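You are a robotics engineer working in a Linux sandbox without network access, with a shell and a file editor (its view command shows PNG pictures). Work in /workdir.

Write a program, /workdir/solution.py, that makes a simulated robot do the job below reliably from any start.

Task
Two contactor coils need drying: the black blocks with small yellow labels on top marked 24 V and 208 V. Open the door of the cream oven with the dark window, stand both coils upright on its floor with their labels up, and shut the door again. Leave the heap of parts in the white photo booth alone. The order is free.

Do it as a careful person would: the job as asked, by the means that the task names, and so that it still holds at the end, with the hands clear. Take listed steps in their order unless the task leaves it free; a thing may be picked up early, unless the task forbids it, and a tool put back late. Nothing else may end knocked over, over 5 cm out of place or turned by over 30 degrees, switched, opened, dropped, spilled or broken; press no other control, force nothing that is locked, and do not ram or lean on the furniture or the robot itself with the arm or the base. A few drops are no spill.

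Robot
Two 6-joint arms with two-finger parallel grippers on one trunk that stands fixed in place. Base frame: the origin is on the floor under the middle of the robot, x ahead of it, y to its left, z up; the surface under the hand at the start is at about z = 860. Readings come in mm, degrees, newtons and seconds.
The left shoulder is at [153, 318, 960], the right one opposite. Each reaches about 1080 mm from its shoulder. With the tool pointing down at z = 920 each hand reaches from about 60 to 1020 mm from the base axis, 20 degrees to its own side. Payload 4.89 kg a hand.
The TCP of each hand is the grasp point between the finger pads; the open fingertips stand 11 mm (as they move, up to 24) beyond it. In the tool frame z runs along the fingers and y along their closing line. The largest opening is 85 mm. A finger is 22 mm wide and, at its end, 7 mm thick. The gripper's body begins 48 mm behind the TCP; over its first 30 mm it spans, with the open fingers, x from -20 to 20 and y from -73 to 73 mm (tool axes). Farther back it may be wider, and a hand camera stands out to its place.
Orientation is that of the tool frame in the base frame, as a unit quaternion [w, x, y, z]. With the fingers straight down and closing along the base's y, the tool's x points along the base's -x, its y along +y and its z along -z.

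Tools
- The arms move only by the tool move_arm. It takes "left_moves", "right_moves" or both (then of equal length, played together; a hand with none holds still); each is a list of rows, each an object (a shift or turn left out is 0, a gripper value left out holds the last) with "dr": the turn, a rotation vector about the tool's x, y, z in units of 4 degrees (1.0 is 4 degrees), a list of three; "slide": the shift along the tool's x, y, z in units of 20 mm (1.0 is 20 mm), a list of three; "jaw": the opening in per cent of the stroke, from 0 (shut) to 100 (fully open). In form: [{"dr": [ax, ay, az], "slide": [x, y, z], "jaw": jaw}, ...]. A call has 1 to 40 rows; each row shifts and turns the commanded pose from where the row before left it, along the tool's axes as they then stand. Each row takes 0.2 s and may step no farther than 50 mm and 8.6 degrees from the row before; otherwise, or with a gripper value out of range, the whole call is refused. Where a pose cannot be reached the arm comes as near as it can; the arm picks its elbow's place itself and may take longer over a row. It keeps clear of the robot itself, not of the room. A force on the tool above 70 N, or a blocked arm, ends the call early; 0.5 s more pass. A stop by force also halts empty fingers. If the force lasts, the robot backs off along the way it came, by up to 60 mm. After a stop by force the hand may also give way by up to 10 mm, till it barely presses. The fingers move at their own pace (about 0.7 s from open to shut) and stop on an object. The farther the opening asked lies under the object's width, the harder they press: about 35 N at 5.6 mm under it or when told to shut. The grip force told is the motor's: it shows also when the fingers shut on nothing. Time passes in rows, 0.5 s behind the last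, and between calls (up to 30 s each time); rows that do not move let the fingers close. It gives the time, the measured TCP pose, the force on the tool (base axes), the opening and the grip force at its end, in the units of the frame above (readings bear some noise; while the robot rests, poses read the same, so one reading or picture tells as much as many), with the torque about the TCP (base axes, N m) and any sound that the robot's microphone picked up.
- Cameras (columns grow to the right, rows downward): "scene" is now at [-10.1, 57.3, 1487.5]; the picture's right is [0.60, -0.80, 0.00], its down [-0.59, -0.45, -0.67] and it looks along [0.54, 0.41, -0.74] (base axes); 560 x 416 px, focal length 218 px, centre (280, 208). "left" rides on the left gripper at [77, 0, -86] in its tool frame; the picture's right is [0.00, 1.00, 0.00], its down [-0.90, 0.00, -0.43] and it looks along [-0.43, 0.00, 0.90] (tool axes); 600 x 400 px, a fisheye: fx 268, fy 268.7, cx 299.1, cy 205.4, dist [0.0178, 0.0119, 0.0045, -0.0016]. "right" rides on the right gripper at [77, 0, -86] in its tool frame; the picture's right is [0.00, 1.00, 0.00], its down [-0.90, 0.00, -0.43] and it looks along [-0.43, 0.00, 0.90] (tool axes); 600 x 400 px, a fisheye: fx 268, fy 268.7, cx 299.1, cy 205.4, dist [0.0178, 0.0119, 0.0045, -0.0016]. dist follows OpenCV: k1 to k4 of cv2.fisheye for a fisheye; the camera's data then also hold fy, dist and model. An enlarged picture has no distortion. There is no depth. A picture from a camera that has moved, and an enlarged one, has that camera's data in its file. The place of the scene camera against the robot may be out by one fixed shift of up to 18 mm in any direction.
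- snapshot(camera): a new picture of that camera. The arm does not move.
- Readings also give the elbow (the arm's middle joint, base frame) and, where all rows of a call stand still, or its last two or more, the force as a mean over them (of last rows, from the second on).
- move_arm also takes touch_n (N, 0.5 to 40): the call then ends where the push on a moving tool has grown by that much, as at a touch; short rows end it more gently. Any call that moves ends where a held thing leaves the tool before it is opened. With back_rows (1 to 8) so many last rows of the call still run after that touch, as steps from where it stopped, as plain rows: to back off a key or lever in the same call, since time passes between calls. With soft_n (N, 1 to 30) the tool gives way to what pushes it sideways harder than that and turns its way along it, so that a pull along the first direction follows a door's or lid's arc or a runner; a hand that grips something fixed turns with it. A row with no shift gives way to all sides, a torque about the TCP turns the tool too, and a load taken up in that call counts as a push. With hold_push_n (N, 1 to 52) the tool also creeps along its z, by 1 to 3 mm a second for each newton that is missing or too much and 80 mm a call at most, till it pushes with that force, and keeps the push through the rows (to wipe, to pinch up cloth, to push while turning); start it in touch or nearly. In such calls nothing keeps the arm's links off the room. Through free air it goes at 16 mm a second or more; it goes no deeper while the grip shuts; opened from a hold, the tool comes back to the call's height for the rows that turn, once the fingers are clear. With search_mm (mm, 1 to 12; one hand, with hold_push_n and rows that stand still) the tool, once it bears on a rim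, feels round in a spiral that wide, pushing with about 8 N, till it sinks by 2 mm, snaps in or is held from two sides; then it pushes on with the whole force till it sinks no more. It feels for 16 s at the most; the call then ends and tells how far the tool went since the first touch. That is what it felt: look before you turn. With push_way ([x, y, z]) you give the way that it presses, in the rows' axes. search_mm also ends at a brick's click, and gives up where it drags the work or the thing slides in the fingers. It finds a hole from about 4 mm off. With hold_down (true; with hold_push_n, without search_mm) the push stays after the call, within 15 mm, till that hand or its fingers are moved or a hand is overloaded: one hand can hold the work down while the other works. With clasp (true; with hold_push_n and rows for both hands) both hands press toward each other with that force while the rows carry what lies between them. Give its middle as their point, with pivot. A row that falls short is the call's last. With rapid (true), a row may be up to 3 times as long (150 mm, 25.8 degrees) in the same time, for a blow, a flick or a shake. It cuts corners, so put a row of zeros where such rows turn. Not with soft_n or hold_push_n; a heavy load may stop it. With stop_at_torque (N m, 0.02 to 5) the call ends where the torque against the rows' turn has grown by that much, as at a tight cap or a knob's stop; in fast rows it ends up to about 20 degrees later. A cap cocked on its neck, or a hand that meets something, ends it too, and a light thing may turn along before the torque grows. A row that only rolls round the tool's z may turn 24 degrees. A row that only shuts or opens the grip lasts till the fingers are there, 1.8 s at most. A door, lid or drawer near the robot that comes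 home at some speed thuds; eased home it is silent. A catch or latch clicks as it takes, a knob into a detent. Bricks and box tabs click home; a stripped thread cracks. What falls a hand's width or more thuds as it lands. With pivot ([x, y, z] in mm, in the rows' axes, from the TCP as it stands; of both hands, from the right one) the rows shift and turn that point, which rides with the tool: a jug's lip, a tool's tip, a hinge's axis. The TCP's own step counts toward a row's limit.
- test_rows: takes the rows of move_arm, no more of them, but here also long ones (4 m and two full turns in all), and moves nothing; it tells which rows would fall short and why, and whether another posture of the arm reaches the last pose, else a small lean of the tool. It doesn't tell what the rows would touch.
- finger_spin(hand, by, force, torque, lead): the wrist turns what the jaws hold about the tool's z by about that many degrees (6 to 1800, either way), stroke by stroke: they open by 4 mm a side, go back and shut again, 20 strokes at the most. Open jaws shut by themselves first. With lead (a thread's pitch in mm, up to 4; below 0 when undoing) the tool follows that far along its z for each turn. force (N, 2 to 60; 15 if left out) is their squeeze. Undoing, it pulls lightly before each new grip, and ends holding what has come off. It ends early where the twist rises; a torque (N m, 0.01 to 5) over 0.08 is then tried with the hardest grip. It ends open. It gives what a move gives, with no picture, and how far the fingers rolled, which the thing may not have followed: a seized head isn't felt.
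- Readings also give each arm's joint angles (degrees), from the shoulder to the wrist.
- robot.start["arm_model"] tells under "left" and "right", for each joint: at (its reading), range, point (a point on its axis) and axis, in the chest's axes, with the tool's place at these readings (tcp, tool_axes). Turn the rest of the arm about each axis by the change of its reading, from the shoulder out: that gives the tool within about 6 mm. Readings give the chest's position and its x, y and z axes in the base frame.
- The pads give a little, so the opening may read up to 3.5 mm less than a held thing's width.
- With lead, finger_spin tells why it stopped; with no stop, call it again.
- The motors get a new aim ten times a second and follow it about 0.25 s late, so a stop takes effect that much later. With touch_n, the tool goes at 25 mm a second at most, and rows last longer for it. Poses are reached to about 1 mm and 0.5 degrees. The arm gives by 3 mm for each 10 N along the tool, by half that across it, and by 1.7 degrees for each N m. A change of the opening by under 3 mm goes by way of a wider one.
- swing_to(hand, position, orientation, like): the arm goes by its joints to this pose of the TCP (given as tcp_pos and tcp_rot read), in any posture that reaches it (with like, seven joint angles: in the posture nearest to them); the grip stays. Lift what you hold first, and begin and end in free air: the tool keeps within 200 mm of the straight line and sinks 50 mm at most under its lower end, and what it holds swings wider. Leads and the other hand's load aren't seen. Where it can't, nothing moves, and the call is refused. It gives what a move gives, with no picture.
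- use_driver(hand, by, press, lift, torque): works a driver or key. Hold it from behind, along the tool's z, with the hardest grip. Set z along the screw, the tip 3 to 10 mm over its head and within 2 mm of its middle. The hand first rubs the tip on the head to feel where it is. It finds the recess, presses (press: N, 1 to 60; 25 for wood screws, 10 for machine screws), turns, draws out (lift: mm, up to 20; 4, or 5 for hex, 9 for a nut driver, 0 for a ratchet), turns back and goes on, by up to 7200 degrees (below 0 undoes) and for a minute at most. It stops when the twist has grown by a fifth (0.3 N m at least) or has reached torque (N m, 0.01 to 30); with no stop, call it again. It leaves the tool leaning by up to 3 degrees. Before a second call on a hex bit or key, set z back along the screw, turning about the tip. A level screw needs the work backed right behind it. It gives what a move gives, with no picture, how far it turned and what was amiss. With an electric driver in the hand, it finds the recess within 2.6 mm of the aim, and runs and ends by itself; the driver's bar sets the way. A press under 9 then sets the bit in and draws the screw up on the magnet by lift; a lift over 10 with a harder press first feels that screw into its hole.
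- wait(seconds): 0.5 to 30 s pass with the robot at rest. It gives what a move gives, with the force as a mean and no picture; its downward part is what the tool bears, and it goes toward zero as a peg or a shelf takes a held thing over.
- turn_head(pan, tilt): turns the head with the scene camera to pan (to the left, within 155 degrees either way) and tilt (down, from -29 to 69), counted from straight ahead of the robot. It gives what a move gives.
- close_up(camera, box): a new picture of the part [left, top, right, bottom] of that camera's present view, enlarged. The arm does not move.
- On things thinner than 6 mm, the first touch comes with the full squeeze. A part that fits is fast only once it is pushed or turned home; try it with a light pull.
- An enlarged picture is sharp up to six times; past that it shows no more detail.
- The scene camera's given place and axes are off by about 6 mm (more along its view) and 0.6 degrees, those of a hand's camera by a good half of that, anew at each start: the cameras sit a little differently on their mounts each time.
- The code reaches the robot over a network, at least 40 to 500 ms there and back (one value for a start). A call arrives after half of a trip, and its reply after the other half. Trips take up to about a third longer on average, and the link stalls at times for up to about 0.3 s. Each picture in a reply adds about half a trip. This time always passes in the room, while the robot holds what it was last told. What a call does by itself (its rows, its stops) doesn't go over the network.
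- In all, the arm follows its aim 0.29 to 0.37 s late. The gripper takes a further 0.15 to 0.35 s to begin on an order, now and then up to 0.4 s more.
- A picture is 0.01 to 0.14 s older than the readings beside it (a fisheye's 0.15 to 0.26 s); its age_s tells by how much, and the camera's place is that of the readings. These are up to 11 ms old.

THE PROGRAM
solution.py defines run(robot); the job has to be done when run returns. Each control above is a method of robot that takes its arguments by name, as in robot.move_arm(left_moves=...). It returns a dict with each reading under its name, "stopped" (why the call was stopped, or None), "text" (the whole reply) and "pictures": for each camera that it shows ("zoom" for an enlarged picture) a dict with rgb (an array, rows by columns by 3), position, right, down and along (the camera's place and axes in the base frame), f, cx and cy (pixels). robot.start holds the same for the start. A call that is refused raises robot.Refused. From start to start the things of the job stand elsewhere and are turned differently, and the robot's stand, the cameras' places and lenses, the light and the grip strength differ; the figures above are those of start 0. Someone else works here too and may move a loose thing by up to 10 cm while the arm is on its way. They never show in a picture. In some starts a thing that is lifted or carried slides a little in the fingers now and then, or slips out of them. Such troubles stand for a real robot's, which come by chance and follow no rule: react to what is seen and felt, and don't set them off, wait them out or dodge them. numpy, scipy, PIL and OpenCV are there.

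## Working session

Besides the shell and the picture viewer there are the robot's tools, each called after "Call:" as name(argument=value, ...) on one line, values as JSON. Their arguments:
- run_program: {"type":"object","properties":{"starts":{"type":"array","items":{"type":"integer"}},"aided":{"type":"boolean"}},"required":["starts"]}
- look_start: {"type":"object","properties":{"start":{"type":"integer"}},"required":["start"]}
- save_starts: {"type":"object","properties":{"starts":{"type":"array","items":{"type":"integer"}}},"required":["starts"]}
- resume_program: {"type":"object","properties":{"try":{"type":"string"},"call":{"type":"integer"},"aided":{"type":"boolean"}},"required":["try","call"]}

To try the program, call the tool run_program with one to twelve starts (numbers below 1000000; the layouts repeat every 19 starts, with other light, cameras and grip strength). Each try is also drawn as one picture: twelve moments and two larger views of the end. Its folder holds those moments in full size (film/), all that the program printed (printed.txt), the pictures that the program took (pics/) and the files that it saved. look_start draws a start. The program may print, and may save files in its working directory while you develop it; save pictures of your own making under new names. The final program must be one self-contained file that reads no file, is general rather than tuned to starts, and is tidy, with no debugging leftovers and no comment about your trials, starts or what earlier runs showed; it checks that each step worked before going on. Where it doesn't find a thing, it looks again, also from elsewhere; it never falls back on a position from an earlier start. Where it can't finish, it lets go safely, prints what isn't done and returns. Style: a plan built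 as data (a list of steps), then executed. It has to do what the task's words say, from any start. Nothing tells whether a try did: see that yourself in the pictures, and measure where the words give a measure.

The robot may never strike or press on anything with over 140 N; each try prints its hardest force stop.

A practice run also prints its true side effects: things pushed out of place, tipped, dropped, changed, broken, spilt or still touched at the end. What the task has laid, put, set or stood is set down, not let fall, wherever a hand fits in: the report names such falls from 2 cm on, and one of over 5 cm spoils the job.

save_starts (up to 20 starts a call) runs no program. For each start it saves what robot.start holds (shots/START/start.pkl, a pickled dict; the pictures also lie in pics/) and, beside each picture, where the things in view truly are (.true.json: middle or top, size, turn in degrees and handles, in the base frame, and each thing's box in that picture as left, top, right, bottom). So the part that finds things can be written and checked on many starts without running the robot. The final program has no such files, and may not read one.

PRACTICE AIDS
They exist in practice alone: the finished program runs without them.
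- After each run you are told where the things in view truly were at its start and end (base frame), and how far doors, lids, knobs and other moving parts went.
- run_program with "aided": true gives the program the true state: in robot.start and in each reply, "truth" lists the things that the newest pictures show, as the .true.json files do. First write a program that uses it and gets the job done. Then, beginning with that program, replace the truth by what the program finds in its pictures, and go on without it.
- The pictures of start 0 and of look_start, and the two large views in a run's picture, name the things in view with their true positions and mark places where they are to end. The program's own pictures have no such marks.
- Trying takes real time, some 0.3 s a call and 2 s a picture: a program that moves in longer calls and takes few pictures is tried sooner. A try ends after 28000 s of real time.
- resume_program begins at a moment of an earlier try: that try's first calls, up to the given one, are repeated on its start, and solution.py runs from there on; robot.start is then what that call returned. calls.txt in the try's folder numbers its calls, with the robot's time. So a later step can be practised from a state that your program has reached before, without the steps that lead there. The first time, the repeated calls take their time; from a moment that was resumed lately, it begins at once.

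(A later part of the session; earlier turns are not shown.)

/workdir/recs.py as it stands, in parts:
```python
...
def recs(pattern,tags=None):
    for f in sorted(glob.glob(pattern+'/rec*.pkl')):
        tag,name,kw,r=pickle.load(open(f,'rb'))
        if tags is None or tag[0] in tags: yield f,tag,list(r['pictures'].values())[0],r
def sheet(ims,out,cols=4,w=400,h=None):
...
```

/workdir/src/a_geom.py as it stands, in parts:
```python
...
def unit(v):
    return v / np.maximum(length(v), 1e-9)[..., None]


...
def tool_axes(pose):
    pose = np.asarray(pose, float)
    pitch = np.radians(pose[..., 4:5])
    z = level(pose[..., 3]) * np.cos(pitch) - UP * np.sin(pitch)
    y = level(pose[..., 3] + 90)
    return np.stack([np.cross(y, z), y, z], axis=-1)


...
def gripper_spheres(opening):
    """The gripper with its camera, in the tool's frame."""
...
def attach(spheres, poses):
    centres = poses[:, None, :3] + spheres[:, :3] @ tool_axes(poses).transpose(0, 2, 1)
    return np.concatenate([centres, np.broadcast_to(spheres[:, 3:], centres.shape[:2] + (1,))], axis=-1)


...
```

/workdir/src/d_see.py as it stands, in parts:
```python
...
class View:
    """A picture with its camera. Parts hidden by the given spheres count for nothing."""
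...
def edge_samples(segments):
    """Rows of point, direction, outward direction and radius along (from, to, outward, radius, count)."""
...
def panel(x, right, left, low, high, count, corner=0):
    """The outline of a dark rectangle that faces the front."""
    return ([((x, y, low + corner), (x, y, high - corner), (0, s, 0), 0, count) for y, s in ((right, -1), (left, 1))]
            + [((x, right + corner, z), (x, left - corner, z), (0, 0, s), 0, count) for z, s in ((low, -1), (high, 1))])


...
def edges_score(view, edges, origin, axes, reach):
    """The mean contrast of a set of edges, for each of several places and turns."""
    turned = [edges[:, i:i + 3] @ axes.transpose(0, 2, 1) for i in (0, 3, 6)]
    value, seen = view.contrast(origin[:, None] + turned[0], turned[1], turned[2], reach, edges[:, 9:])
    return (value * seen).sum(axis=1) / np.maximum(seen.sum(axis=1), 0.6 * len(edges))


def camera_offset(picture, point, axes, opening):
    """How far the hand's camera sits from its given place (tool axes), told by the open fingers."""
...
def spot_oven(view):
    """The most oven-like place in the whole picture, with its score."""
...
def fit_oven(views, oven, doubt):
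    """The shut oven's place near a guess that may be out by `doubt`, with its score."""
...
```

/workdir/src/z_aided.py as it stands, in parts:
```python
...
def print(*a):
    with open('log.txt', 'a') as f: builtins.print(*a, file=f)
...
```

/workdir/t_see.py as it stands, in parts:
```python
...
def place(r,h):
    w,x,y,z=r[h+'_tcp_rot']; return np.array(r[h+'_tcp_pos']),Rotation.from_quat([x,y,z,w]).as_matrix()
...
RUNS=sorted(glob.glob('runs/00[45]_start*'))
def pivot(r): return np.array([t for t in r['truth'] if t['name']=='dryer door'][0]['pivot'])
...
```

```bash
cd /workdir && cat src/d_see.py t_see.py recs.py t_feas.py | head -420
```

```text
# ---------------------------------------------------------------- seeing

class View:
    """A picture with its camera. Parts hidden by the given spheres count for nothing."""

    def __init__(self, picture, shift=0.0, blocked_by=()):
        self.rgb = picture["rgb"].astype(np.float32)
        self.position = np.array(picture["position"], float) + shift
        self.axes = np.array([picture["right"], picture["down"], picture["along"]], float).T
        self.focal = np.array([picture["f"], picture.get("fy", picture["f"])])
        self.centre = np.array([picture["cx"], picture["cy"]]) - 0.5
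        self.dist = picture["dist"] if picture.get("model") == "fisheye" else None
        self.grey = self.rgb.mean(axis=2)
        self.blurred = {}
        self.usable = np.ones(self.grey.shape, np.uint8)
        if self.dist is not None:
            rows, columns = np.indices(self.grey.shape)
            self.usable[np.hypot(columns - self.centre[0], rows - self.centre[1]) > 1.1 * self.focal[0]] = 0
        self.usable[[0, -1]] = self.usable[:, [0, -1]] = 0
        turns = np.linspace(0, 2 * np.pi, 12, endpoint=False)[:, None]
        for *centre, radius in blocked_by:
            ray = centre - self.position
            if ray @ self.axes[:, 2] > radius + 12:
                a = unit(np.cross(ray, self.axes[:, 1]))
                rim = centre + (radius + 4) * (a * np.cos(turns) + np.cross(unit(ray), a) * np.sin(turns))
                cv2.fillConvexPoly(self.usable, np.clip(self.project(rim), -3000, 3000).astype(np.int32), 0)

    def project(self, points):
        local = (points - self.position) @ self.axes
        flat = local[..., :2] / np.maximum(local[..., 2:], 1e-3)
        if self.dist is not None:
            radius = length(flat)[..., None] + 1e-9
            angle = np.minimum(np.arctan(radius), 1.5)
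            flat = flat / radius * angle * np.polyval([*self.dist[::-1], 1], angle ** 2)
        return self.centre + self.focal * flat

    def pick(self, image, pixels):
        """The image's nearest values at the pixels."""
        at = np.clip(np.rint(pixels), 0, np.array(image.shape[1::-1]) - 1).astype(int)
        return image[at[..., 1], at[..., 0]]

    def brightness(self, pixels, blur):
        if blur not in self.blurred:
            self.blurred[blur] = cv2.GaussianBlur(self.grey, (0, 0), blur)
        return ndimage.map_coordinates(self.blurred[blur], np.moveaxis(pixels[..., ::-1], -1, 0), order=1, mode="nearest")

    def contrast(self, points, along, outward, reach, radius=0.0):
        """How much darker it is inside each edge than outside (-1 to 1), and whether it is in sight.

        The two sides are compared `reach` pixels from the edge; a radius makes the edge a rod's outline."""
        ray = points - self.position
        normal = unit(np.cross(along, ray))
        normal *= np.sign(np.sum(normal * outward, axis=-1, keepdims=True))
        edge, step = points + normal * radius, normal * (reach * length(ray) / self.focal[0])[..., None]
        inner, outer = self.project(edge - step), self.project(edge + step)
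        dark, light = self.brightness(inner, reach / 2), self.brightness(outer, reach / 2)
        seen = self.pick(self.usable, inner) & self.pick(self.usable, outer)
        return np.tanh(4 * (light - dark) / (light + dark + 12)), seen


def best_of(score, trials, batch=1500):
    scores = np.concatenate([score(trials[i:i + batch]) for i in range(0, len(trials), batch)])
    return trials[np.argmax(scores)], scores.max()


def lattice(centre, steps, counts):
    """Trials around a centre: so many steps to each side, for each figure."""
    return centre + np.array(list(product(*[np.arange(-c, c + 1) * s for s, c in zip(steps, counts)])))


def climb(score, guess, steps, reaches):
    """Improve a guess of some figures by smaller and smaller steps. Returns it with its score."""
    guess, steps = np.array(guess, float), np.array(steps, float)
    for reach in reaches:
        for _ in range(12):
            better, value = best_of(lambda t: score(t, reach), lattice(guess, steps, (steps > 0).astype(int)))
            if np.allclose(better, guess):
                break
            guess = better
        steps = steps / 2
    return guess, value


def edge_samples(segments):
    """Rows of point, direction, outward direction and radius along (from, to, outward, radius, count)."""
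    rows = []
    for a, b, outward, radius, count in segments:
        a, b = np.array(a, float), np.array(b, float)
        rows += [[*(a + (b - a) * (i + 0.5) / count), *unit(b - a), *outward, radius] for i in range(count)]
    return np.array(rows)


def panel(x, right, left, low, high, count, corner=0):
    """The outline of a dark rectangle that faces the front."""
    return ([((x, y, low + corner), (x, y, high - corner), (0, s, 0), 0, count) for y, s in ((right, -1), (left, 1))]
            + [((x, right + corner, z), (x, left - corner, z), (0, 0, s), 0, count) for z, s in ((low, -1), (high, 1))])


def rod(x, y, low, high, radius, count):
    return [((x, y, low), (x, y, high), (s * 0.01, s, 0), radius, count) for s in (-1, 1)]


DOOR_EDGES = edge_samples(panel(1, -164, -36, 74, 183, 7, corner=10) + rod(-38, -198, 88, 168, 6, 10))
FRONT_EDGES = edge_samples(panel(12, -291, -224, 179, 201, 4) + panel(6, -271, -245, 113, 139, 1)
                           + [((12, -300, 0), (12, -225, 0), (0, 0, -1), 0, 4), ((12, -300, 0), (12, -300, 90), (0, -1, 0), 0, 4)])


def finger_edges(opening):
    y = opening / 2
    return edge_samples([segment for s in (-1, 1) for segment in (
        ((-11, s * y, -24), (-11, s * y, 4), (-1, -s, 0), 0, 10),
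        ((-5, s * y, 11), (5, s * y, 11), (0, -s, 1), 0, 8),
        ((10, s * (y + 1), 8.5), (10, s * (y + 6), 8.5), (1, 0, 1), 0, 5),
        ((11, s * (y + 7.5), -10), (11, s * (y + 7.5), 3), (1, s, 0), 0, 6))])


def edges_score(view, edges, origin, axes, reach):
    """The mean contrast of a set of edges, for each of several places and turns."""
    turned = [edges[:, i:i + 3] @ axes.transpose(0, 2, 1) for i in (0, 3, 6)]
    value, seen = view.contrast(origin[:, None] + turned[0], turned[1], turned[2], reach, edges[:, 9:])
    return (value * seen).sum(axis=1) / np.maximum(seen.sum(axis=1), 0.6 * len(edges))


def camera_offset(picture, point, axes, opening):
    """How far the hand's camera sits from its given place (tool axes), told by the open fingers."""
    view, edges = View(picture), finger_edges(opening)

    def score(trials, reach):
        return edges_score(view, edges, point - trials @ axes.T, axes[None], reach)

    guess, _ = best_of(lambda t: score(t, 6), lattice(np.zeros(3), (2, 2, 2), (5, 5, 5)))
    return climb(score, guess, (1, 1, 1), (4, 2, 1.5))


def oven_score(view, trials, reach, door=0.0):
    """Trials are rows of x, y, yaw and the height above the table."""
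    origin = np.c_[trials[:, :2], TABLE + trials[:, 3]]
    return (edges_score(view, DOOR_EDGES, origin, spin(trials[:, 2] - door), reach)
            + edges_score(view, FRONT_EDGES, origin, spin(trials[:, 2]), reach)) / 2


def spot_oven(view):
    """The most oven-like place in the whole picture, with its score."""
    trials = lattice(np.array([850.0, 100, 0, 0]), (12, 7, 15, 0), (32, 110, 2, 0))
    trials = trials[view.pick(view.usable, view.project(np.c_[trials[:, :2], np.full(len(trials), TABLE + 120)])) > 0]
    window = np.c_[trials[:, :2], np.full(len(trials), TABLE)][:, None] + [[0, -100, 130], [0, -100, 205], [12, -258, 190]] @ spin(trials[:, 2]).transpose(0, 2, 1)
    glass, frame, display = view.brightness(view.project(window), 1.0).T
    trials = trials[(glass < 0.9 * frame) & (display < 0.9 * frame)]
    if not len(trials):
        return None, 0.0
    guess, _ = best_of(lambda t: oven_score(view, t, 2), trials)
    (x, y, yaw, _), value = climb(lambda t, reach: oven_score(view, t, reach), guess, (6, 4, 6, 4), (2, 1.5, 1))
    return Oven(np.array([x, y, TABLE]), yaw), value


def fit_oven(views, oven, doubt):
    """The shut oven's place near a guess that may be out by `doubt`, with its score."""
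    def score(trials, reach):
        return np.mean([oven_score(view, trials, reach) for view in views], axis=0)

    trials = lattice(np.array([*oven.hinge[:2], oven.yaw, 0]), (doubt / 6, doubt / 8, 4, 5), (6, 8, 2, 1))
    guess, _ = best_of(lambda t: score(t, 6), trials)
    (x, y, yaw, height), value = climb(score, guess, (3, 3, 1.5, 3), (5, 3, 2, 1.5))
    return Oven(np.array([x, y, TABLE]), yaw), value, height
import time,json
for f in 'a_geom b_plan c_hand d_see'.split(): exec(open(f'src/{f}.py').read())
from recs import *
np.set_printoptions(precision=1,suppress=True,linewidth=170)
def place(r,h):
    w,x,y,z=r[h+'_tcp_rot']; return np.array(r[h+'_tcp_pos']),Rotation.from_quat([x,y,z,w]).as_matrix()
def draw(view,edges,origin,axes,im=None):
    im=view.rgb.astype(np.uint8).copy() if im is None else im
    X=origin+edges[:,:3]@axes.T; n=unit(np.cross(edges[:,3:6]@axes.T,X-view.position)); n*=np.sign(np.sum(n*(edges[:,6:9]@axes.T),1,keepdims=True))
    for p in view.project(X+n*edges[:,9:]): cv2.circle(im,tuple(np.rint(p).astype(int)),1,(255,0,0),-1)
    return im
RUNS=sorted(glob.glob('runs/00[45]_start*'))
def pivot(r): return np.array([t for t in r['truth'] if t['name']=='dryer door'][0]['pivot'])
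if __name__=='__main__':
  ims=[]
  for d in RUNS:
    out=d[5:]
    f,tag,p,r=next(recs(d,('scene',))); P=pivot(r); t=time.time()
    ov,val=spot_oven(View(p)); out+=f' scene {ov.hinge[:2]-P[:2]} {ov.yaw:.0f} {val:.2f} {time.time()-t:.1f}s'
    offs=[]
    for f,tag,p,r in recs(d,('fingers','oven','shut')):
        pt,ax=place(r,tag[1]); off,val=camera_offset(p,pt,ax,85.); out+=f' | {off} {val:.2f}'
        if tag[0]=='oven': keep=p,pt,ax,off
    if 'start6' not in d:
        p,pt,ax,off=keep
        for sh in (0*off,off):
            v=View(p,ax@sh,attach(gripper_spheres(85),np.array([[*pt,0,55]]))[0]); o2,val,h=fit_oven([v],ov,36); out+=f' || {o2.hinge[:2]-P[:2]} {o2.yaw:.1f} {h:.1f} {val:.2f}'
        im=draw(v,finger_edges(85),pt,ax); im=draw(v,DOOR_EDGES,o2.hinge+h*UP,spin(o2.yaw),im); im=draw(v,FRONT_EDGES,o2.hinge+h*UP,spin(o2.yaw),im); ims.append(im)
    print(out)
  sheet(ims[:2],'pics/a.png',2,700)
import pickle,glob,numpy as np,cv2
def recs(pattern,tags=None):
    for f in sorted(glob.glob(pattern+'/rec*.pkl')):
        tag,name,kw,r=pickle.load(open(f,'rb'))
        if tags is None or tag[0] in tags: yield f,tag,list(r['pictures'].values())[0],r
def sheet(ims,out,cols=4,w=400,h=None):
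    h=h or w
    M=np.zeros((h*((len(ims)+cols-1)//cols),w*cols,3),np.uint8)
    for j,im in enumerate(ims):
        if im.ndim==2: im=np.dstack([im]*3)
        s=min(w/im.shape[1],h/im.shape[0]); im=cv2.resize(np.ascontiguousarray(im),(int(im.shape[1]*s),int(im.shape[0]*s)),interpolation=cv2.INTER_AREA)
        M[(j//cols)*h:(j//cols)*h+im.shape[0],(j%cols)*w:(j%cols)*w+im.shape[1]]=im
    cv2.imwrite(out,M[...,::-1])
import sys,pickle,json,time
for f in 'a_geom b_plan'.split(): exec(open(f'src/{f}.py').read())
def truth(i):
    T={};coils={}
    for c in ['scene','left','right']:
        for t in json.load(open(f'shots/{i}/pics/000_{c}.true.json'))['things']:
            if t['name']=='contactor coil': coils[tuple(t['centre'])]=t
            else: T[t['name']]=t
    bx=lambda t: Box(np.array(t['centre']),spin(t['yaw']),np.array(t['size'])/2)
    ov=Oven(np.array(T['dryer door']['pivot']),0.)
    obs=[bx(t) for t in T.values() if 'foot_top_z' in t and t['size'][2]>5]+[ov.box(((-60,-670,0),(90,-510,120)))]
    return ov,[bx(t) for t in coils.values()],obs
if __name__=='__main__':
  st=pickle.load(open('shots/0/start.pkl','rb'))
  L,R=Arm('left',st),Arm('right',st)
  for i in range(19):
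    ov,coils,obs=truth(i)
    arm,oth=(L,R) if ov.hinge[1]>115 else (R,L)
    other=oth.spheres(hand_pose([370,-330*oth.side,1230],0,90),85)
    res=[]
    for sl,pt in product((0,15,30),(40,50)):
        g=[]
        for a in np.linspace(0,106,10):
            o=Oven(ov.hinge,0,a); p=handle_pose(o,a,sl,pt)
            g.append(Room(arm,o.body()+obs+coils,other).gaps(np.array([p]),12)[0])
        res.append(f'{min(g):.0f}')
    ov.door=106; out=[]
    for k,c in enumerate(coils):
      yaw=np.degrees(np.arctan2(c.axes[1,0],c.axes[0,0])); s=[]
      for az in (wrap(yaw),wrap(yaw+180)):
        g=grasp_pose(c,az,32); pre=shifted(g,-60*level(az)+30*UP)
        room=Room(arm,ov.body()+ov.leaf()+obs+[coils[1-k]],other)
        gap=room.gap([pre,g,shifted(g,25*UP)],55); txt=f'{az:.0f}:{gap:.0f}'
        if gap>5:
            load=c.seen_from(g); e=resting_pose(load,ov.point([62,-68,47]),30,32); e=shifted(e,-105*level(30))
            t=time.time(); r=room.route(shifted(g,25*UP),e,21,load)
            txt+=f'[{len(r)} h{max(p[2] for p in r)-g[2]:.0f} {time.time()-t:.1f}s]' if r else '[none]'
        s.append(txt)
      out.append(' '.join(s))
    print(i,arm.name,'door',' '.join(res),'|',' | '.join(out))
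```

```bash
cd /workdir && python - <<'E'
import re
s=open('t_see.py').read()
s=s.replace("""def place(r,h):
    w,x,y,z=r[h+'_tcp_rot']; return np.array(r[h+'_tcp_pos']),Rotation.from_quat([x,y,z,w]).as_matrix()""","""def place(tag): return tag[2][:3],tool_axes(tag[2])""").replace("place(r,tag[1])","place(tag)")
open('t_see.py','w').write(s)
E
time python t_see.py
```

```text
004_start0 scene [3.5 7. ] 0 0.78 0.6s | [-3.2 -0.8  6. ] 0.72 | [-3.   0.   6.5] 0.57 | [-3.   0.   5.5] 0.58 || [ 2.4 -0.5] -0.4 -0.8 0.67 || [ 8.8 -0.5] -0.4 -4.2 0.68
005_start1 scene [21.5  1. ] 0 0.76 0.6s | [ 1.  -3.2 -1.5] 0.67 | [ 1.2 -2.8 -1.2] 0.59 || [8.  4.8] 0.4 -5.4 0.67 || [6.1 2.1] 0.4 -5.0 0.66
005_start10 scene [ 22. -20.] 0 0.85 0.4s | [-0.8  1.   1. ] 0.73 | [-0.2  0.5  1.2] 0.58 | [0.  0.8 0.2] 0.59 || [ 8.5 -1.2] -0.6 -3.9 0.66 || [ 8.5 -0.9] -0.4 -4.6 0.66
005_start12 scene [11.  3.] -2 0.73 0.6s | [1.2 0.  5.2] 0.75 | [1. 0. 6.] 0.61 | [-0.2  1.   7.2] 0.49 || [3.9 0.8] 0.0 1.1 0.71 || [6.5 0.8] 0.0 -4.2 0.71
005_start2 scene [ 5. 12.] 2 0.75 0.5s | [-0.2  2.2  1.2] 0.72 | [-0.5  2.5  2. ] 0.58 | [0.2 2.8 2.2] 0.57 || [ 8.4 -1.9] -0.6 -3.0 0.65 || [20.4 -0.4] -2.5 -5.4 0.65
005_start3 scene [ 24. -13.] 0 0.76 0.5s | [-1.2  2.   1.5] 0.72 | [-1.   2.2  1.8] 0.60 | [-1.   2.2  1.2] 0.59 || [ 6.4 -1.8] -0.2 -2.6 0.70 || [8.2 0.5] -0.2 -3.4 0.70
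005_start4 scene [29.  5.] 0 0.74 0.6s | [-1.8  4.   6.8] 0.70 | [-1.8  4.5  7.5] 0.53 | [-3.   3.2  9.5] 0.36 || [ 0.9 -4.4] 0.0 1.1 0.67 || [6.9 0.1] 0.0 -4.2 0.68
005_start5 scene [20. 19.] 0 0.74 0.6s | [-1.2  3.5  0. ] 0.73 | [-3.2  2.5  6.5] 0.33 | [-2.5  4.8  2.5] 0.46 || [ 6.5 -3.9] -0.2 -3.9 0.71 || [11.8 -1.2] 0.0 -7.2 0.72
005_start6 scene [13.  7.] 2 0.85 0.6s
005_start7 scene [ 19. -24.] -2 0.89 0.5s | [-0.8  4.2  0. ] 0.73 | [0. 4. 0.] 0.51 | [ 0.2  4.5 -0.2] 0.56 || [ 7.8 -5.2] -0.4 -3.9 0.68 || [ 7.  -1.1] -0.2 -3.9 0.68
005_start9 scene [27.5 16. ] 0 0.78 0.6s | [ 0.2  0.2 -1.2] 0.73 | [ 0.5  0.5 -0.5] 0.55 || [ 8.8 -1.6] -0.4 -5.0 0.70 || [ 8.4 -0.9] -0.6 -4.6 0.70
real	0m13.241s
user	0m13.189s
sys	0m1.223s
```

View /workdir/start0/pics/000_scene.png

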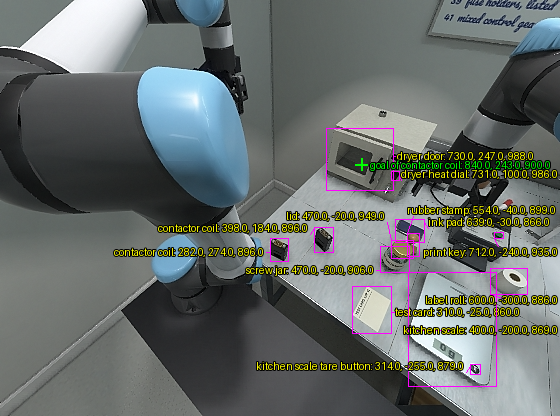

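View /workdir/pics/a.png

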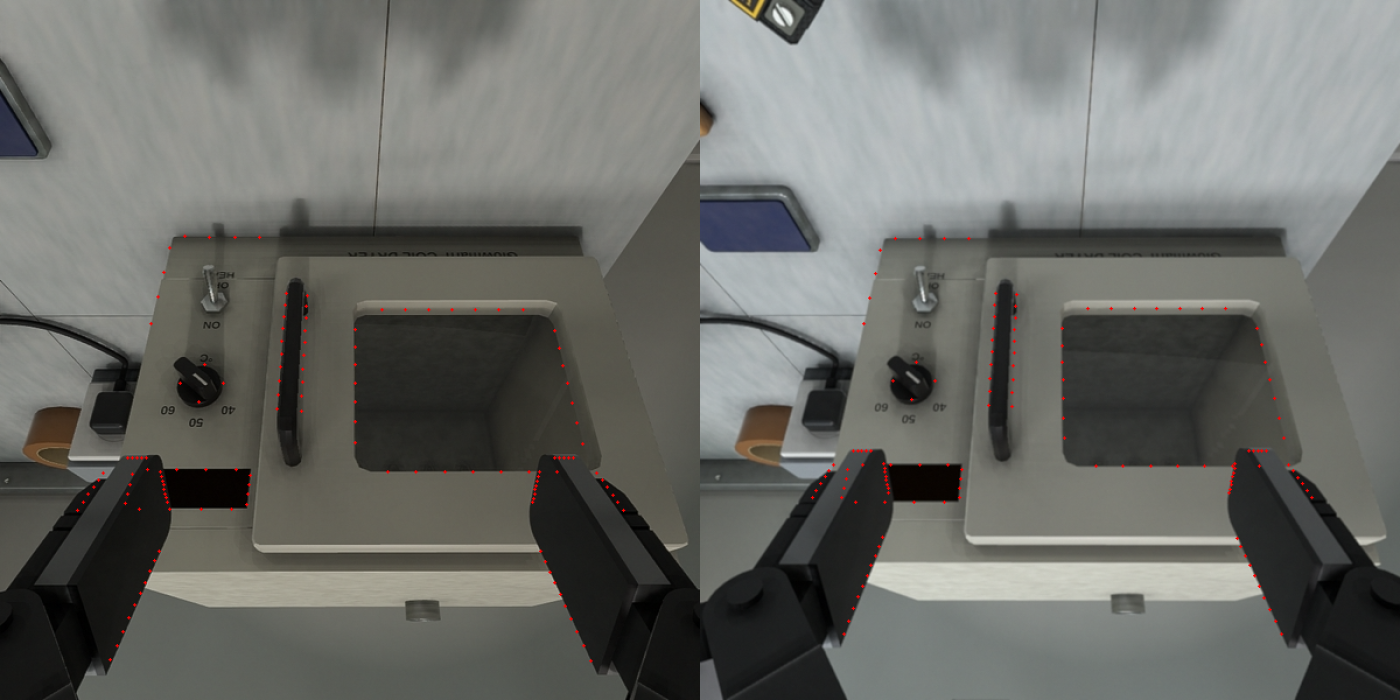

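```bash
cd /workdir && cat > t_edge.py <<'E'
exec(open('t_see.py').read().split("if __name__")[0])
segs=panel(1, -164, -36, 74, 183, 7, corner=10) + rod(-38, -198, 88, 168, 6, 10)+panel(12, -291, -224, 179, 201, 4) + panel(6, -271, -245, 113, 139, 1)+ [((12, -300, 0), (12, -225, 0), (0, 0, -1), 0, 4), ((12, -300, 0), (12, -300, 90), (0, -1, 0), 0, 4)]
names='winR winL winLo winHi rodR rodL dspR dspL dspLo dspHi dialR dialL dialLo dialHi foot side'.split()
res={}
for d in RUNS:
    if 'start6' in d: continue
    f,tag,p,r=next(recs(d,('scene',))); P=pivot(r); P[2]=860
    f,tag,p,r=next(recs(d,('fingers',))); pt,ax=place(tag); off,_=camera_offset(p,pt,ax,85.)
    k=0
    for f,tag,p,r in recs(d,('survey','oven')):
        k+=1
        if k>5: break
        pt,ax=place(tag); v=View(p,ax@off,attach(gripper_spheres(85),tag[2][None])[0])
        for n,s in zip(names,segs):
            E=edge_samples([s]); out=unit(E[0,6:9]); ds=np.arange(-12,12.1,.5)
            val=edges_score(v,E,P+ds[:,None]*out,np.eye(3)[None],1.5 if k==5 else 1.0)
            res.setdefault((n,k),[]).append((ds[val.argmax()],val.max()))
for n in names:
    print(n.ljust(7),' | '.join(f'{np.median([a for a,b in res[n,k]]):5.1f} sd{np.std([a for a,b in res[n,k]]):4.1f} v{np.mean([b for a,b in res[n,k]]):.2f}' for k in range(1,6)))
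E
python t_edge.py
```

```text
winR      0.0 sd 1.8 v0.66 | -12.0 sd 0.0 v0.00 |  -1.2 sd 1.1 v0.56 |   1.5 sd 0.9 v0.81 |   1.0 sd 0.9 v0.87
winL     -0.5 sd 1.8 v0.60 | -12.0 sd 0.0 v0.00 |   7.2 sd 7.4 v0.13 |   0.5 sd 4.2 v0.40 |  -3.5 sd 3.7 v0.40
winLo    -8.0 sd 1.6 v0.88 | -12.0 sd 0.0 v0.00 | -12.0 sd 6.3 v0.02 |  -6.2 sd 0.9 v0.90 |  -6.5 sd 1.0 v0.88
winHi    -6.0 sd 6.1 v0.13 | -12.0 sd 0.0 v0.00 | -12.0 sd 0.1 v0.01 |  -1.8 sd 0.5 v0.83 |  -1.5 sd 0.6 v0.88
rodR     -2.8 sd 1.7 v0.94 | -12.0 sd 0.0 v0.00 |  -2.5 sd 1.1 v0.71 |  -1.8 sd 0.7 v0.92 |  -1.8 sd 0.6 v0.93
rodL     -3.0 sd 1.6 v0.78 | -12.0 sd 0.0 v0.00 |  -3.5 sd 1.0 v0.87 |  -2.5 sd 0.8 v0.85 |  -2.0 sd 0.7 v0.87
dspR    -12.0 sd 0.0 v0.00 | -12.0 sd 0.0 v0.00 |  -2.5 sd 0.9 v0.84 | -12.0 sd 0.0 v0.00 | -12.0 sd 0.0 v0.00
dspL    -12.0 sd 3.9 v0.00 | -12.0 sd 0.0 v0.00 |   0.0 sd 0.9 v0.79 |   0.5 sd 0.6 v0.87 |   0.8 sd 0.8 v0.92
dspLo   -12.0 sd 5.1 v0.04 | -12.0 sd 0.0 v0.00 |   1.2 sd 0.7 v0.99 |   1.5 sd 0.5 v0.91 |   1.8 sd 0.6 v0.91
dspHi   -12.0 sd 0.1 v0.00 | -12.0 sd 0.0 v0.00 |  -4.8 sd 0.7 v0.99 |  -4.0 sd 0.6 v0.83 |  -3.2 sd 0.5 v0.83
dialR   -12.0 sd 4.6 v0.29 |  -0.2 sd 7.1 v0.61 |  -1.0 sd 1.0 v0.99 |  -1.0 sd 0.8 v0.98 |  -1.0 sd 0.9 v0.99
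dialL     0.0 sd 6.1 v0.66 | -12.0 sd 4.7 v0.23 |  -1.2 sd 0.9 v0.92 |  -0.5 sd 1.0 v0.93 | -11.2 sd 3.3 v0.95
dialLo   -0.2 sd 6.6 v0.62 |   7.0 sd 6.1 v0.77 |  11.5 sd 3.1 v0.82 | -11.2 sd 4.6 v0.93 | -11.5 sd 2.7 v0.97
dialHi  -12.0 sd 5.0 v0.19 | -12.0 sd 6.2 v0.29 |   5.2 sd 0.9 v0.96 |   2.0 sd 0.8 v0.91 |   2.8 sd 0.8 v0.92
foot     -2.2 sd 2.5 v0.62 |  -0.8 sd 2.0 v0.60 |  -2.8 sd 2.3 v0.52 |  -2.2 sd 0.8 v0.61 |  -1.8 sd 0.9 v0.66
side     -3.5 sd 2.2 v0.51 |   1.8 sd 4.4 v0.08 |  -2.5 sd 1.3 v0.32 |  -3.0 sd 1.3 v0.48 |  -3.0 sd 1.3 v0.51
```

```bash
cd /workdir && python - <<'E'
s=open('src/d_see.py').read()
a=s.index("def panel("); b=s.index("def finger_edges")
s=s[:a]+'''# Edges with a dark inside: the window, the handle's bar; the display, the oven's foot and corner.
DOOR_EDGES = edge_samples([
    ((1, -165, 88), (1, -165, 172), (0, -1, 0), 0, 8), ((1, -36, 88), (1, -36, 130), (0, 1, 0), 0, 3),
    ((9, -155, 72.5), (9, -45, 72.5), (0, 0, -1), 0, 8), ((-7, -155, 185.2), (-7, -65, 185.2), (0, 0, 1), 0, 8),
    ((-38, -198, 88), (-38, -198, 168), (-0.01, -1, 0), 4, 9), ((-38, -198, 88), (-38, -198, 168), (0.01, 1, 0), 4, 9)])
FRONT_EDGES = edge_samples([
    ((12, -288, 179), (12, -288, 196), (0, -1, 0), 0, 3), ((12, -223.3, 179), (12, -223.3, 196), (0, 1, 0), 0, 3),
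    ((12, -285, 177.3), (12, -227, 177.3), (0, 0, -1), 0, 5), ((12, -285, 197.6), (12, -227, 197.6), (0, 0, 1), 0, 5),
    ((14, -295, 0), (14, -225, 0), (0, 0, -1), 0, 4), ((14, -297, 0), (14, -297, 90), (0, -1, 0), 0, 4)])


'''+s[b:]
open('src/d_see.py','w').write(s)
E
cat > t_oven.py <<'E'
exec(open('t_see.py').read().split("if __name__")[0])
for d in RUNS:
    f,tag,p,r=next(recs(d,('scene',))); P=pivot(r); P[2]=860
    ov,val=spot_oven(View(p)); out=d[5:].ljust(12)+f' scene {ov.hinge[:2]-P[:2]} {ov.yaw:.0f} {val:.2f}'
    if 'start6' in d: continue
    f,tag,p,r=next(recs(d,('fingers',))); pt,ax=place(tag); off,_=camera_offset(p,pt,ax,85.)
    V=[View(p,place(tag)[1]@off,attach(gripper_spheres(85),tag[2][None])[0]) for f,tag,p,r in recs(d,('survey','oven'))][:5]
    for vs in ([V[4]],[V[4],V[2],V[0]]):
        t=time.time(); o2,val,h=fit_oven(vs,ov,36); out+=f' || {o2.hinge[:2]-P[:2]} {o2.yaw:.1f} h{h:.1f} {val:.2f} {time.time()-t:.1f}s'
    print(out)
E
python t_oven.py
```

```text
004_start0   scene [-2.5  4. ] -2 0.86 || [ 3.9 -1.2] -0.8 h-0.8 0.76 0.2s || [ 3.9 -1.2] -0.9 h-0.5 0.65 0.5s
005_start1   scene [ 5. -2.] 0 0.84 || [4.2 1. ] -0.4 h-2.2 0.77 0.2s || [-0.2  2.1] 0.0 h-0.5 0.60 0.5s
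005_start10  scene [ 20.5 -17. ] -2 0.88 || [ 7.4 -0.9] -1.1 h-1.9 0.76 0.1s || [ 3.6 -0.5] -0.8 h-0.9 0.62 0.3s
005_start12  scene [-11.5  -3. ] 0 0.80 || [2.8 0.4] -0.4 h-1.5 0.82 0.1s || [1.6 0.8] -0.6 h-0.9 0.70 0.4s
005_start2   scene [-4.  9.] 2 0.79 || [6.5 0. ] -1.0 h-1.5 0.79 0.1s || [5. 0.] -1.0 h-0.5 0.66 0.4s
005_start3   scene [ 10.5 -16. ] 0 0.83 || [ 6.4 -0.6] -0.8 h-1.1 0.80 0.1s || [0.  0.5] -0.1 h2.1 0.66 0.4s
005_start4   scene [15.5  2. ] 0 0.82 || [ 2.8 -0.6] -0.4 h-1.1 0.77 0.1s || [-1.   0.1] -0.2 h1.0 0.65 0.4s
005_start5   scene [17. 18.] 0 0.81 || [ 4.2 -0.8] -0.6 h-0.8 0.81 0.1s || [ 2.4 -0.4] -0.6 h-0.1 0.67 0.3s
005_start7   scene [ 10. -18.] -3 0.91 || [ 5.1 -1.5] -0.8 h-0.8 0.77 0.1s || [-0.5 -0.4] -0.3 h2.6 0.65 0.5s
005_start9   scene [ 6.5 12. ] 0 0.84 || [ 5.  -1.5] -1.1 h-1.5 0.79 0.1s || [ 0.5 -1.1] -0.6 h0.0 0.66 0.3s
```

```bash
cd /workdir && cat > t_edge.py <<'E'
exec(open('t_see.py').read().split("if __name__")[0])
S={'winR':((1, -165, 88), (1, -165, 172), (0, -1, 0), 0), 'winL':((1, -36, 88), (1, -36, 150), (0, 1, 0), 0),
 'winLo':((9, -155, 72.5), (9, -45, 72.5), (0, 0, -1), 0), 'winHi':((-7, -155, 185.2), (-7, -65, 185.2), (0, 0, 1), 0),
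 'rodR':((-38, -198, 88), (-38, -198, 168), (-0.01, -1, 0), 4), 'rodL':((-38, -198, 88), (-38, -198, 168), (0.01, 1, 0), 4),
 'dspL':((12, -223.3, 179), (12, -223.3, 196), (0, 1, 0), 0),'dspLo':((12, -285, 177.3), (12, -227, 177.3), (0, 0, -1), 0),'dspHi':((12, -285, 197.6), (12, -227, 197.6), (0, 0, 1), 0),
 'foot':((14, -295, 0), (14, -225, 0), (0, 0, -1), 0),'side':((14, -297, 0), (14, -297, 90), (0, -1, 0), 0),
 'top':((12,-220,232),(12,-60,232),(0,0,1),0),'dtop':((-7,-210,221),(-7,-60,221),(0,0,1),0),
 'dlow':((-7,-210,35),(-7,-10,35),(0,0,1),0),'dleft':((-7,-2,40),(-7,-2,150),(0,1,0),0),'dright':((-7,-218,40),(-7,-218,210),(0,1,0),0)}
res={}
for d in RUNS:
    if 'start6' in d: continue
    f,tag,p,r=next(recs(d,('scene',))); P=pivot(r); P[2]=860
    f,tag,p,r=next(recs(d,('fingers',))); pt,ax=place(tag); off,_=camera_offset(p,pt,ax,85.)
    f,tag,p,r=next(recs(d,('oven',)))
    pt,ax=place(tag); v=View(p,ax@off,attach(gripper_spheres(85),tag[2][None])[0])
    for n,(a,b,o,rad) in S.items():
        a,b=np.array(a,float),np.array(b,float)
        for k in range(3):
            E=edge_samples([(a+(b-a)*k/3,a+(b-a)*(k+1)/3,o,rad,6)]); out=unit(E[0,6:9]); ds=np.arange(-6,6.1,.2)
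            val=edges_score(v,E,P+ds[:,None]*out,np.eye(3)[None],1.5)
            res.setdefault((n,k),[]).append((ds[val.argmax()],val.max()))
for n in S:
    print(n.ljust(7),' | '.join(f'{np.mean([a for a,b in res[n,k]]):5.1f} sd{np.std([a for a,b in res[n,k]]):4.1f} v{np.mean([b for a,b in res[n,k]]):.2f}' for k in range(3)))
E
python t_edge.py
```

```text
winR     -0.1 sd 0.9 v0.88 |  -0.1 sd 0.7 v0.89 |   0.1 sd 0.8 v0.88
winL     -3.7 sd 1.2 v0.61 |  -3.7 sd 1.2 v0.40 |   4.0 sd 1.1 v0.41
winLo    -2.0 sd 0.9 v0.87 |  -2.0 sd 0.9 v0.88 |  -1.9 sd 0.9 v0.89
winHi    -1.0 sd 0.5 v0.90 |  -1.1 sd 0.6 v0.92 |  -1.0 sd 0.8 v0.50
rodR      0.0 sd 0.8 v0.92 |   0.1 sd 0.7 v0.92 |   0.3 sd 0.7 v0.95
rodL     -0.2 sd 0.7 v0.79 |   0.4 sd 0.7 v0.94 |   0.4 sd 0.6 v0.94
dspL     -0.0 sd 0.8 v1.00 |   0.0 sd 0.7 v1.00 |  -0.0 sd 0.7 v1.00
dspLo    -2.5 sd 3.9 v0.14 |  -0.0 sd 0.5 v0.98 |   0.1 sd 0.4 v1.00
dspHi    -6.0 sd 0.0 v0.00 |   0.4 sd 0.6 v0.89 |   0.3 sd 0.5 v1.00
foot     -0.1 sd 0.9 v0.71 |   0.4 sd 1.0 v0.47 |  -0.2 sd 0.9 v0.59
side      0.0 sd 1.4 v0.60 |   0.8 sd 1.3 v0.47 |   1.1 sd 1.2 v0.53
top      -2.2 sd 0.5 v0.78 |  -2.3 sd 0.4 v0.82 |  -2.3 sd 0.5 v0.76
dtop     -0.7 sd 0.4 v0.73 |  -0.8 sd 0.5 v0.74 |  -0.8 sd 0.5 v0.48
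dlow      3.5 sd 0.9 v0.78 |   3.2 sd 0.9 v0.91 |   3.1 sd 1.2 v0.82
dleft    -2.4 sd 1.7 v0.09 |  -1.8 sd 1.2 v0.06 |  -2.1 sd 1.4 v0.18
dright    3.0 sd 1.0 v0.37 |   2.6 sd 0.8 v0.42 |   2.5 sd 0.7 v0.52
```

```bash
cd /workdir && python - <<'E'
s=open('src/d_see.py').read()
a=s.index("# Edges with a dark inside"); b=s.index("def finger_edges")
s=s[:a]+'''# Edges that are darker inside. The door: window, handle bar, lower and upper rim.
DOOR_EDGES = edge_samples([
    ((1, -165, 88), (1, -165, 172), (0, -1, 0), 0, 8), ((9, -34.7, 88), (9, -34.7, 120), (0, 1, 0), 0, 2),
    ((9, -155, 74.5), (9, -45, 74.5), (0, 0, -1), 0, 8), ((-7, -155, 184.2), (-7, -65, 184.2), (0, 0, 1), 0, 8),
    ((-38, -198, 88), (-38, -198, 168), (-0.01, -1, 0), 4.1, 9), ((-38, -198, 88), (-38, -198, 168), (0.01, 1, 0), 4.1, 9),
    ((-7, -210, 38.3), (-7, -10, 38.3), (0, 0, 1), 0, 6), ((-7, -210, 220.2), (-7, -90, 220.2), (0, 0, 1), 0, 4)])
# The body: display, foot, corner and upper rim.
FRONT_EDGES = edge_samples([
    ((12, -288, 179), (12, -288, 196), (0, -1, 0), 0, 3), ((12, -223.3, 179), (12, -223.3, 196), (0, 1, 0), 0, 3),
    ((12, -285, 177.3), (12, -227, 177.3), (0, 0, -1), 0, 5), ((12, -285, 197.9), (12, -227, 197.9), (0, 0, 1), 0, 5),
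    ((14, -295, 0), (14, -225, 0), (0, 0, -1), 0, 4), ((14, -297.5, 0), (14, -297.5, 90), (0, -1, 0), 0, 3),
    ((12, -260, 229.7), (12, -40, 229.7), (0, 0, 1), 0, 7)])


'''+s[b:]
open('src/d_see.py','w').write(s)
E
python t_oven.py
```

```text
004_start0   scene [-14.5   3. ] 0 0.87 || [ 0.5 -1.1] -0.2 h0.0 0.82 0.2s || [ 0.1 -0.8] -0.2 h0.4 0.66 0.6s
005_start1   scene [ 2. -3.] 0 0.86 || [-1.   1.5] 0.4 h-0.4 0.80 0.2s || [-1.4  2.2] 0.2 h-0.4 0.60 0.6s
005_start10  scene [ 13. -14.] -2 0.85 || [ 2.1 -0.1] -0.6 h0.0 0.80 0.2s || [ 2.1 -0.5] -0.6 h0.0 0.62 0.5s
005_start12  scene [-20.5  -6. ] 0 0.82 || [-1.4  0.8] 0.2 h-0.4 0.85 0.1s || [-2.1  1.1] 0.2 h0.0 0.71 0.6s
005_start2   scene [-11.5   7. ] 2 0.80 || [1.2 0.6] -0.4 h0.4 0.81 0.2s || [1.6 0.2] -0.4 h0.4 0.64 0.8s
005_start3   scene [ -3. -20.] 0 0.84 || [1.1 0.2] 0.0 h0.4 0.83 0.2s || [1.1 0.2] -0.2 h0.8 0.66 0.7s
005_start4   scene [14.  2.] 0 0.83 || [-2.1 -0.2] 0.4 h0.0 0.82 0.2s || [-2.1  0.5] 0.2 h0.0 0.65 0.7s
005_start5   scene [ 9.5 16. ] 0 0.83 || [-0.2 -0.5] 0.0 h0.8 0.84 0.2s || [-0.6  0.2] 0.0 h0.8 0.67 0.6s
005_start7   scene [  5.5 -18. ] -2 0.89 || [ 0.2 -1.1] 0.0 h0.4 0.81 0.2s || [-1.6 -0.4] 0.2 h0.8 0.64 0.7s
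005_start9   scene [ 6.5 12. ] 0 0.85 || [ 0.9 -1.1] -0.4 h-0.4 0.83 0.2s || [-1.4 -0.8] -0.2 h0.0 0.66 0.7s
```

```bash
cd /workdir && python - <<'E'
from recs import *
ims=[]
for d in ['runs/005_start2','runs/005_start12']:
    ims+=[p['rgb'] for f,t,p,r in recs(d,('survey',))][:3]
sheet(ims,'pics/a.png',3,600,400)
ims=[]
for d in ['runs/005_start2','runs/005_start12','runs/005_start7','runs/005_start6']:
    ims+=[p['rgb'] for f,t,p,r in recs(d,('scene',))][:3]
sheet(ims,'pics/b.png',2,560,416)
E
```

```text
(no output)
```

View /workdir/pics/a.png

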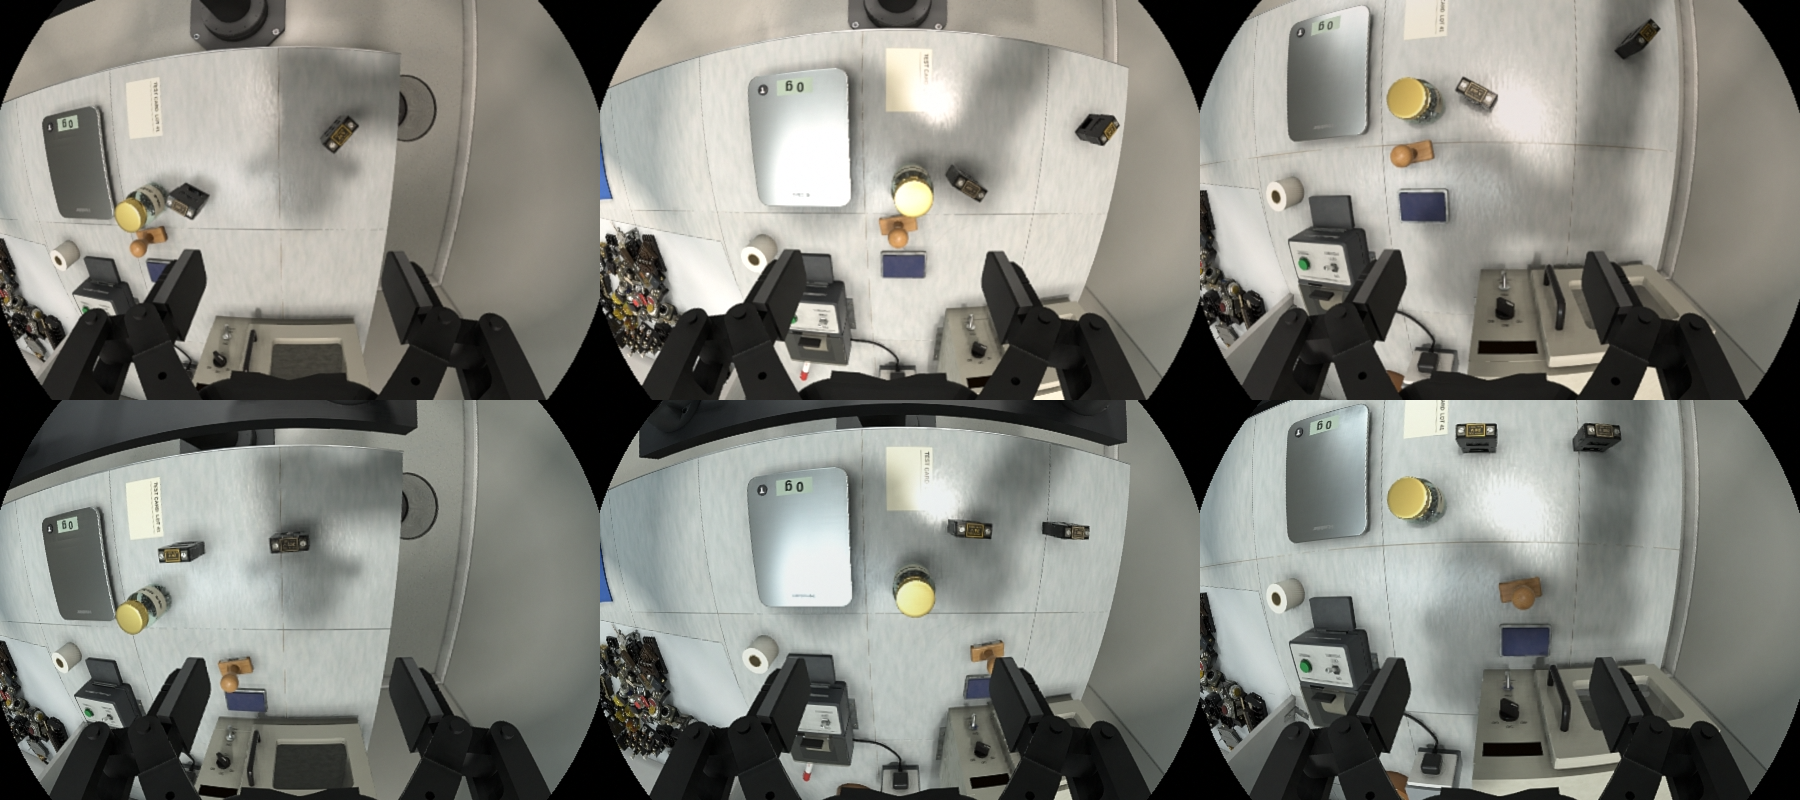

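View /workdir/pics/b.png

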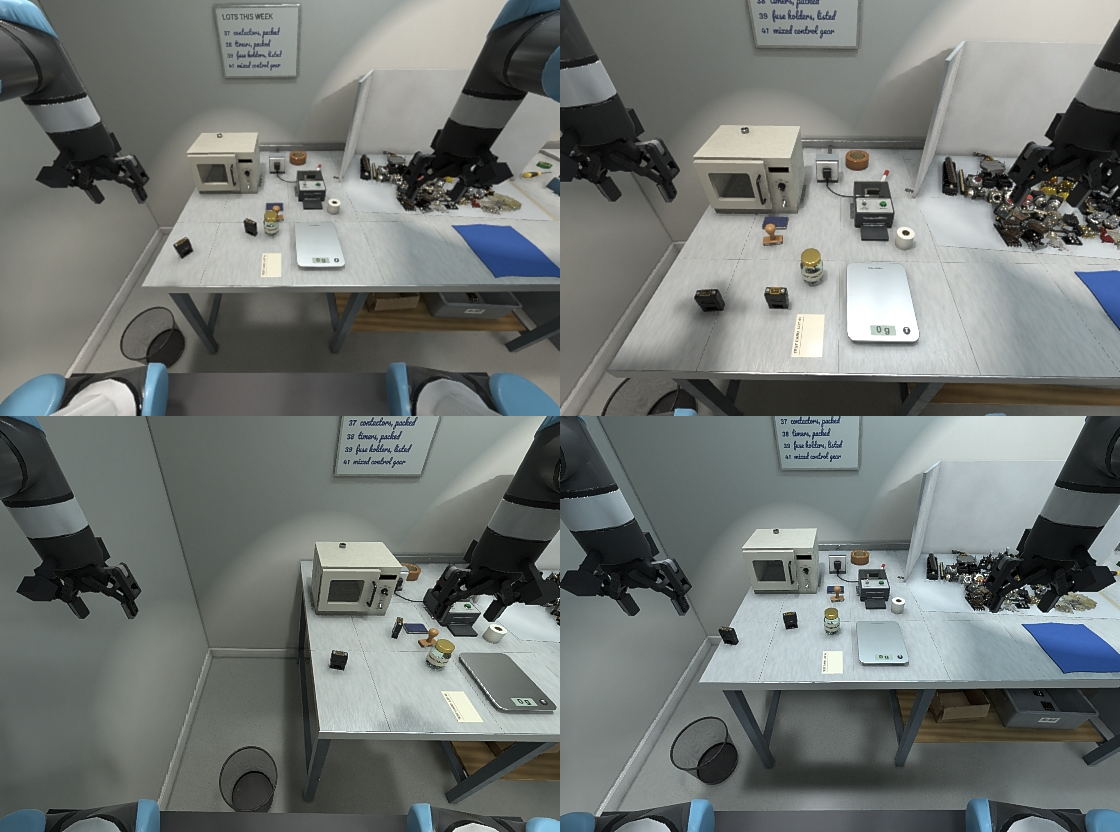

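```bash
cd /workdir && python - <<'E'
from recs import *
ims=[]
for d in ['runs/005_start2','runs/005_start12']:
    ims+=[p['rgb'] for f,t,p,r in recs(d,('coil','held','chamber'))][:6]
sheet(ims,'pics/a.png',4,420)
E
```

```text
(no output)
```

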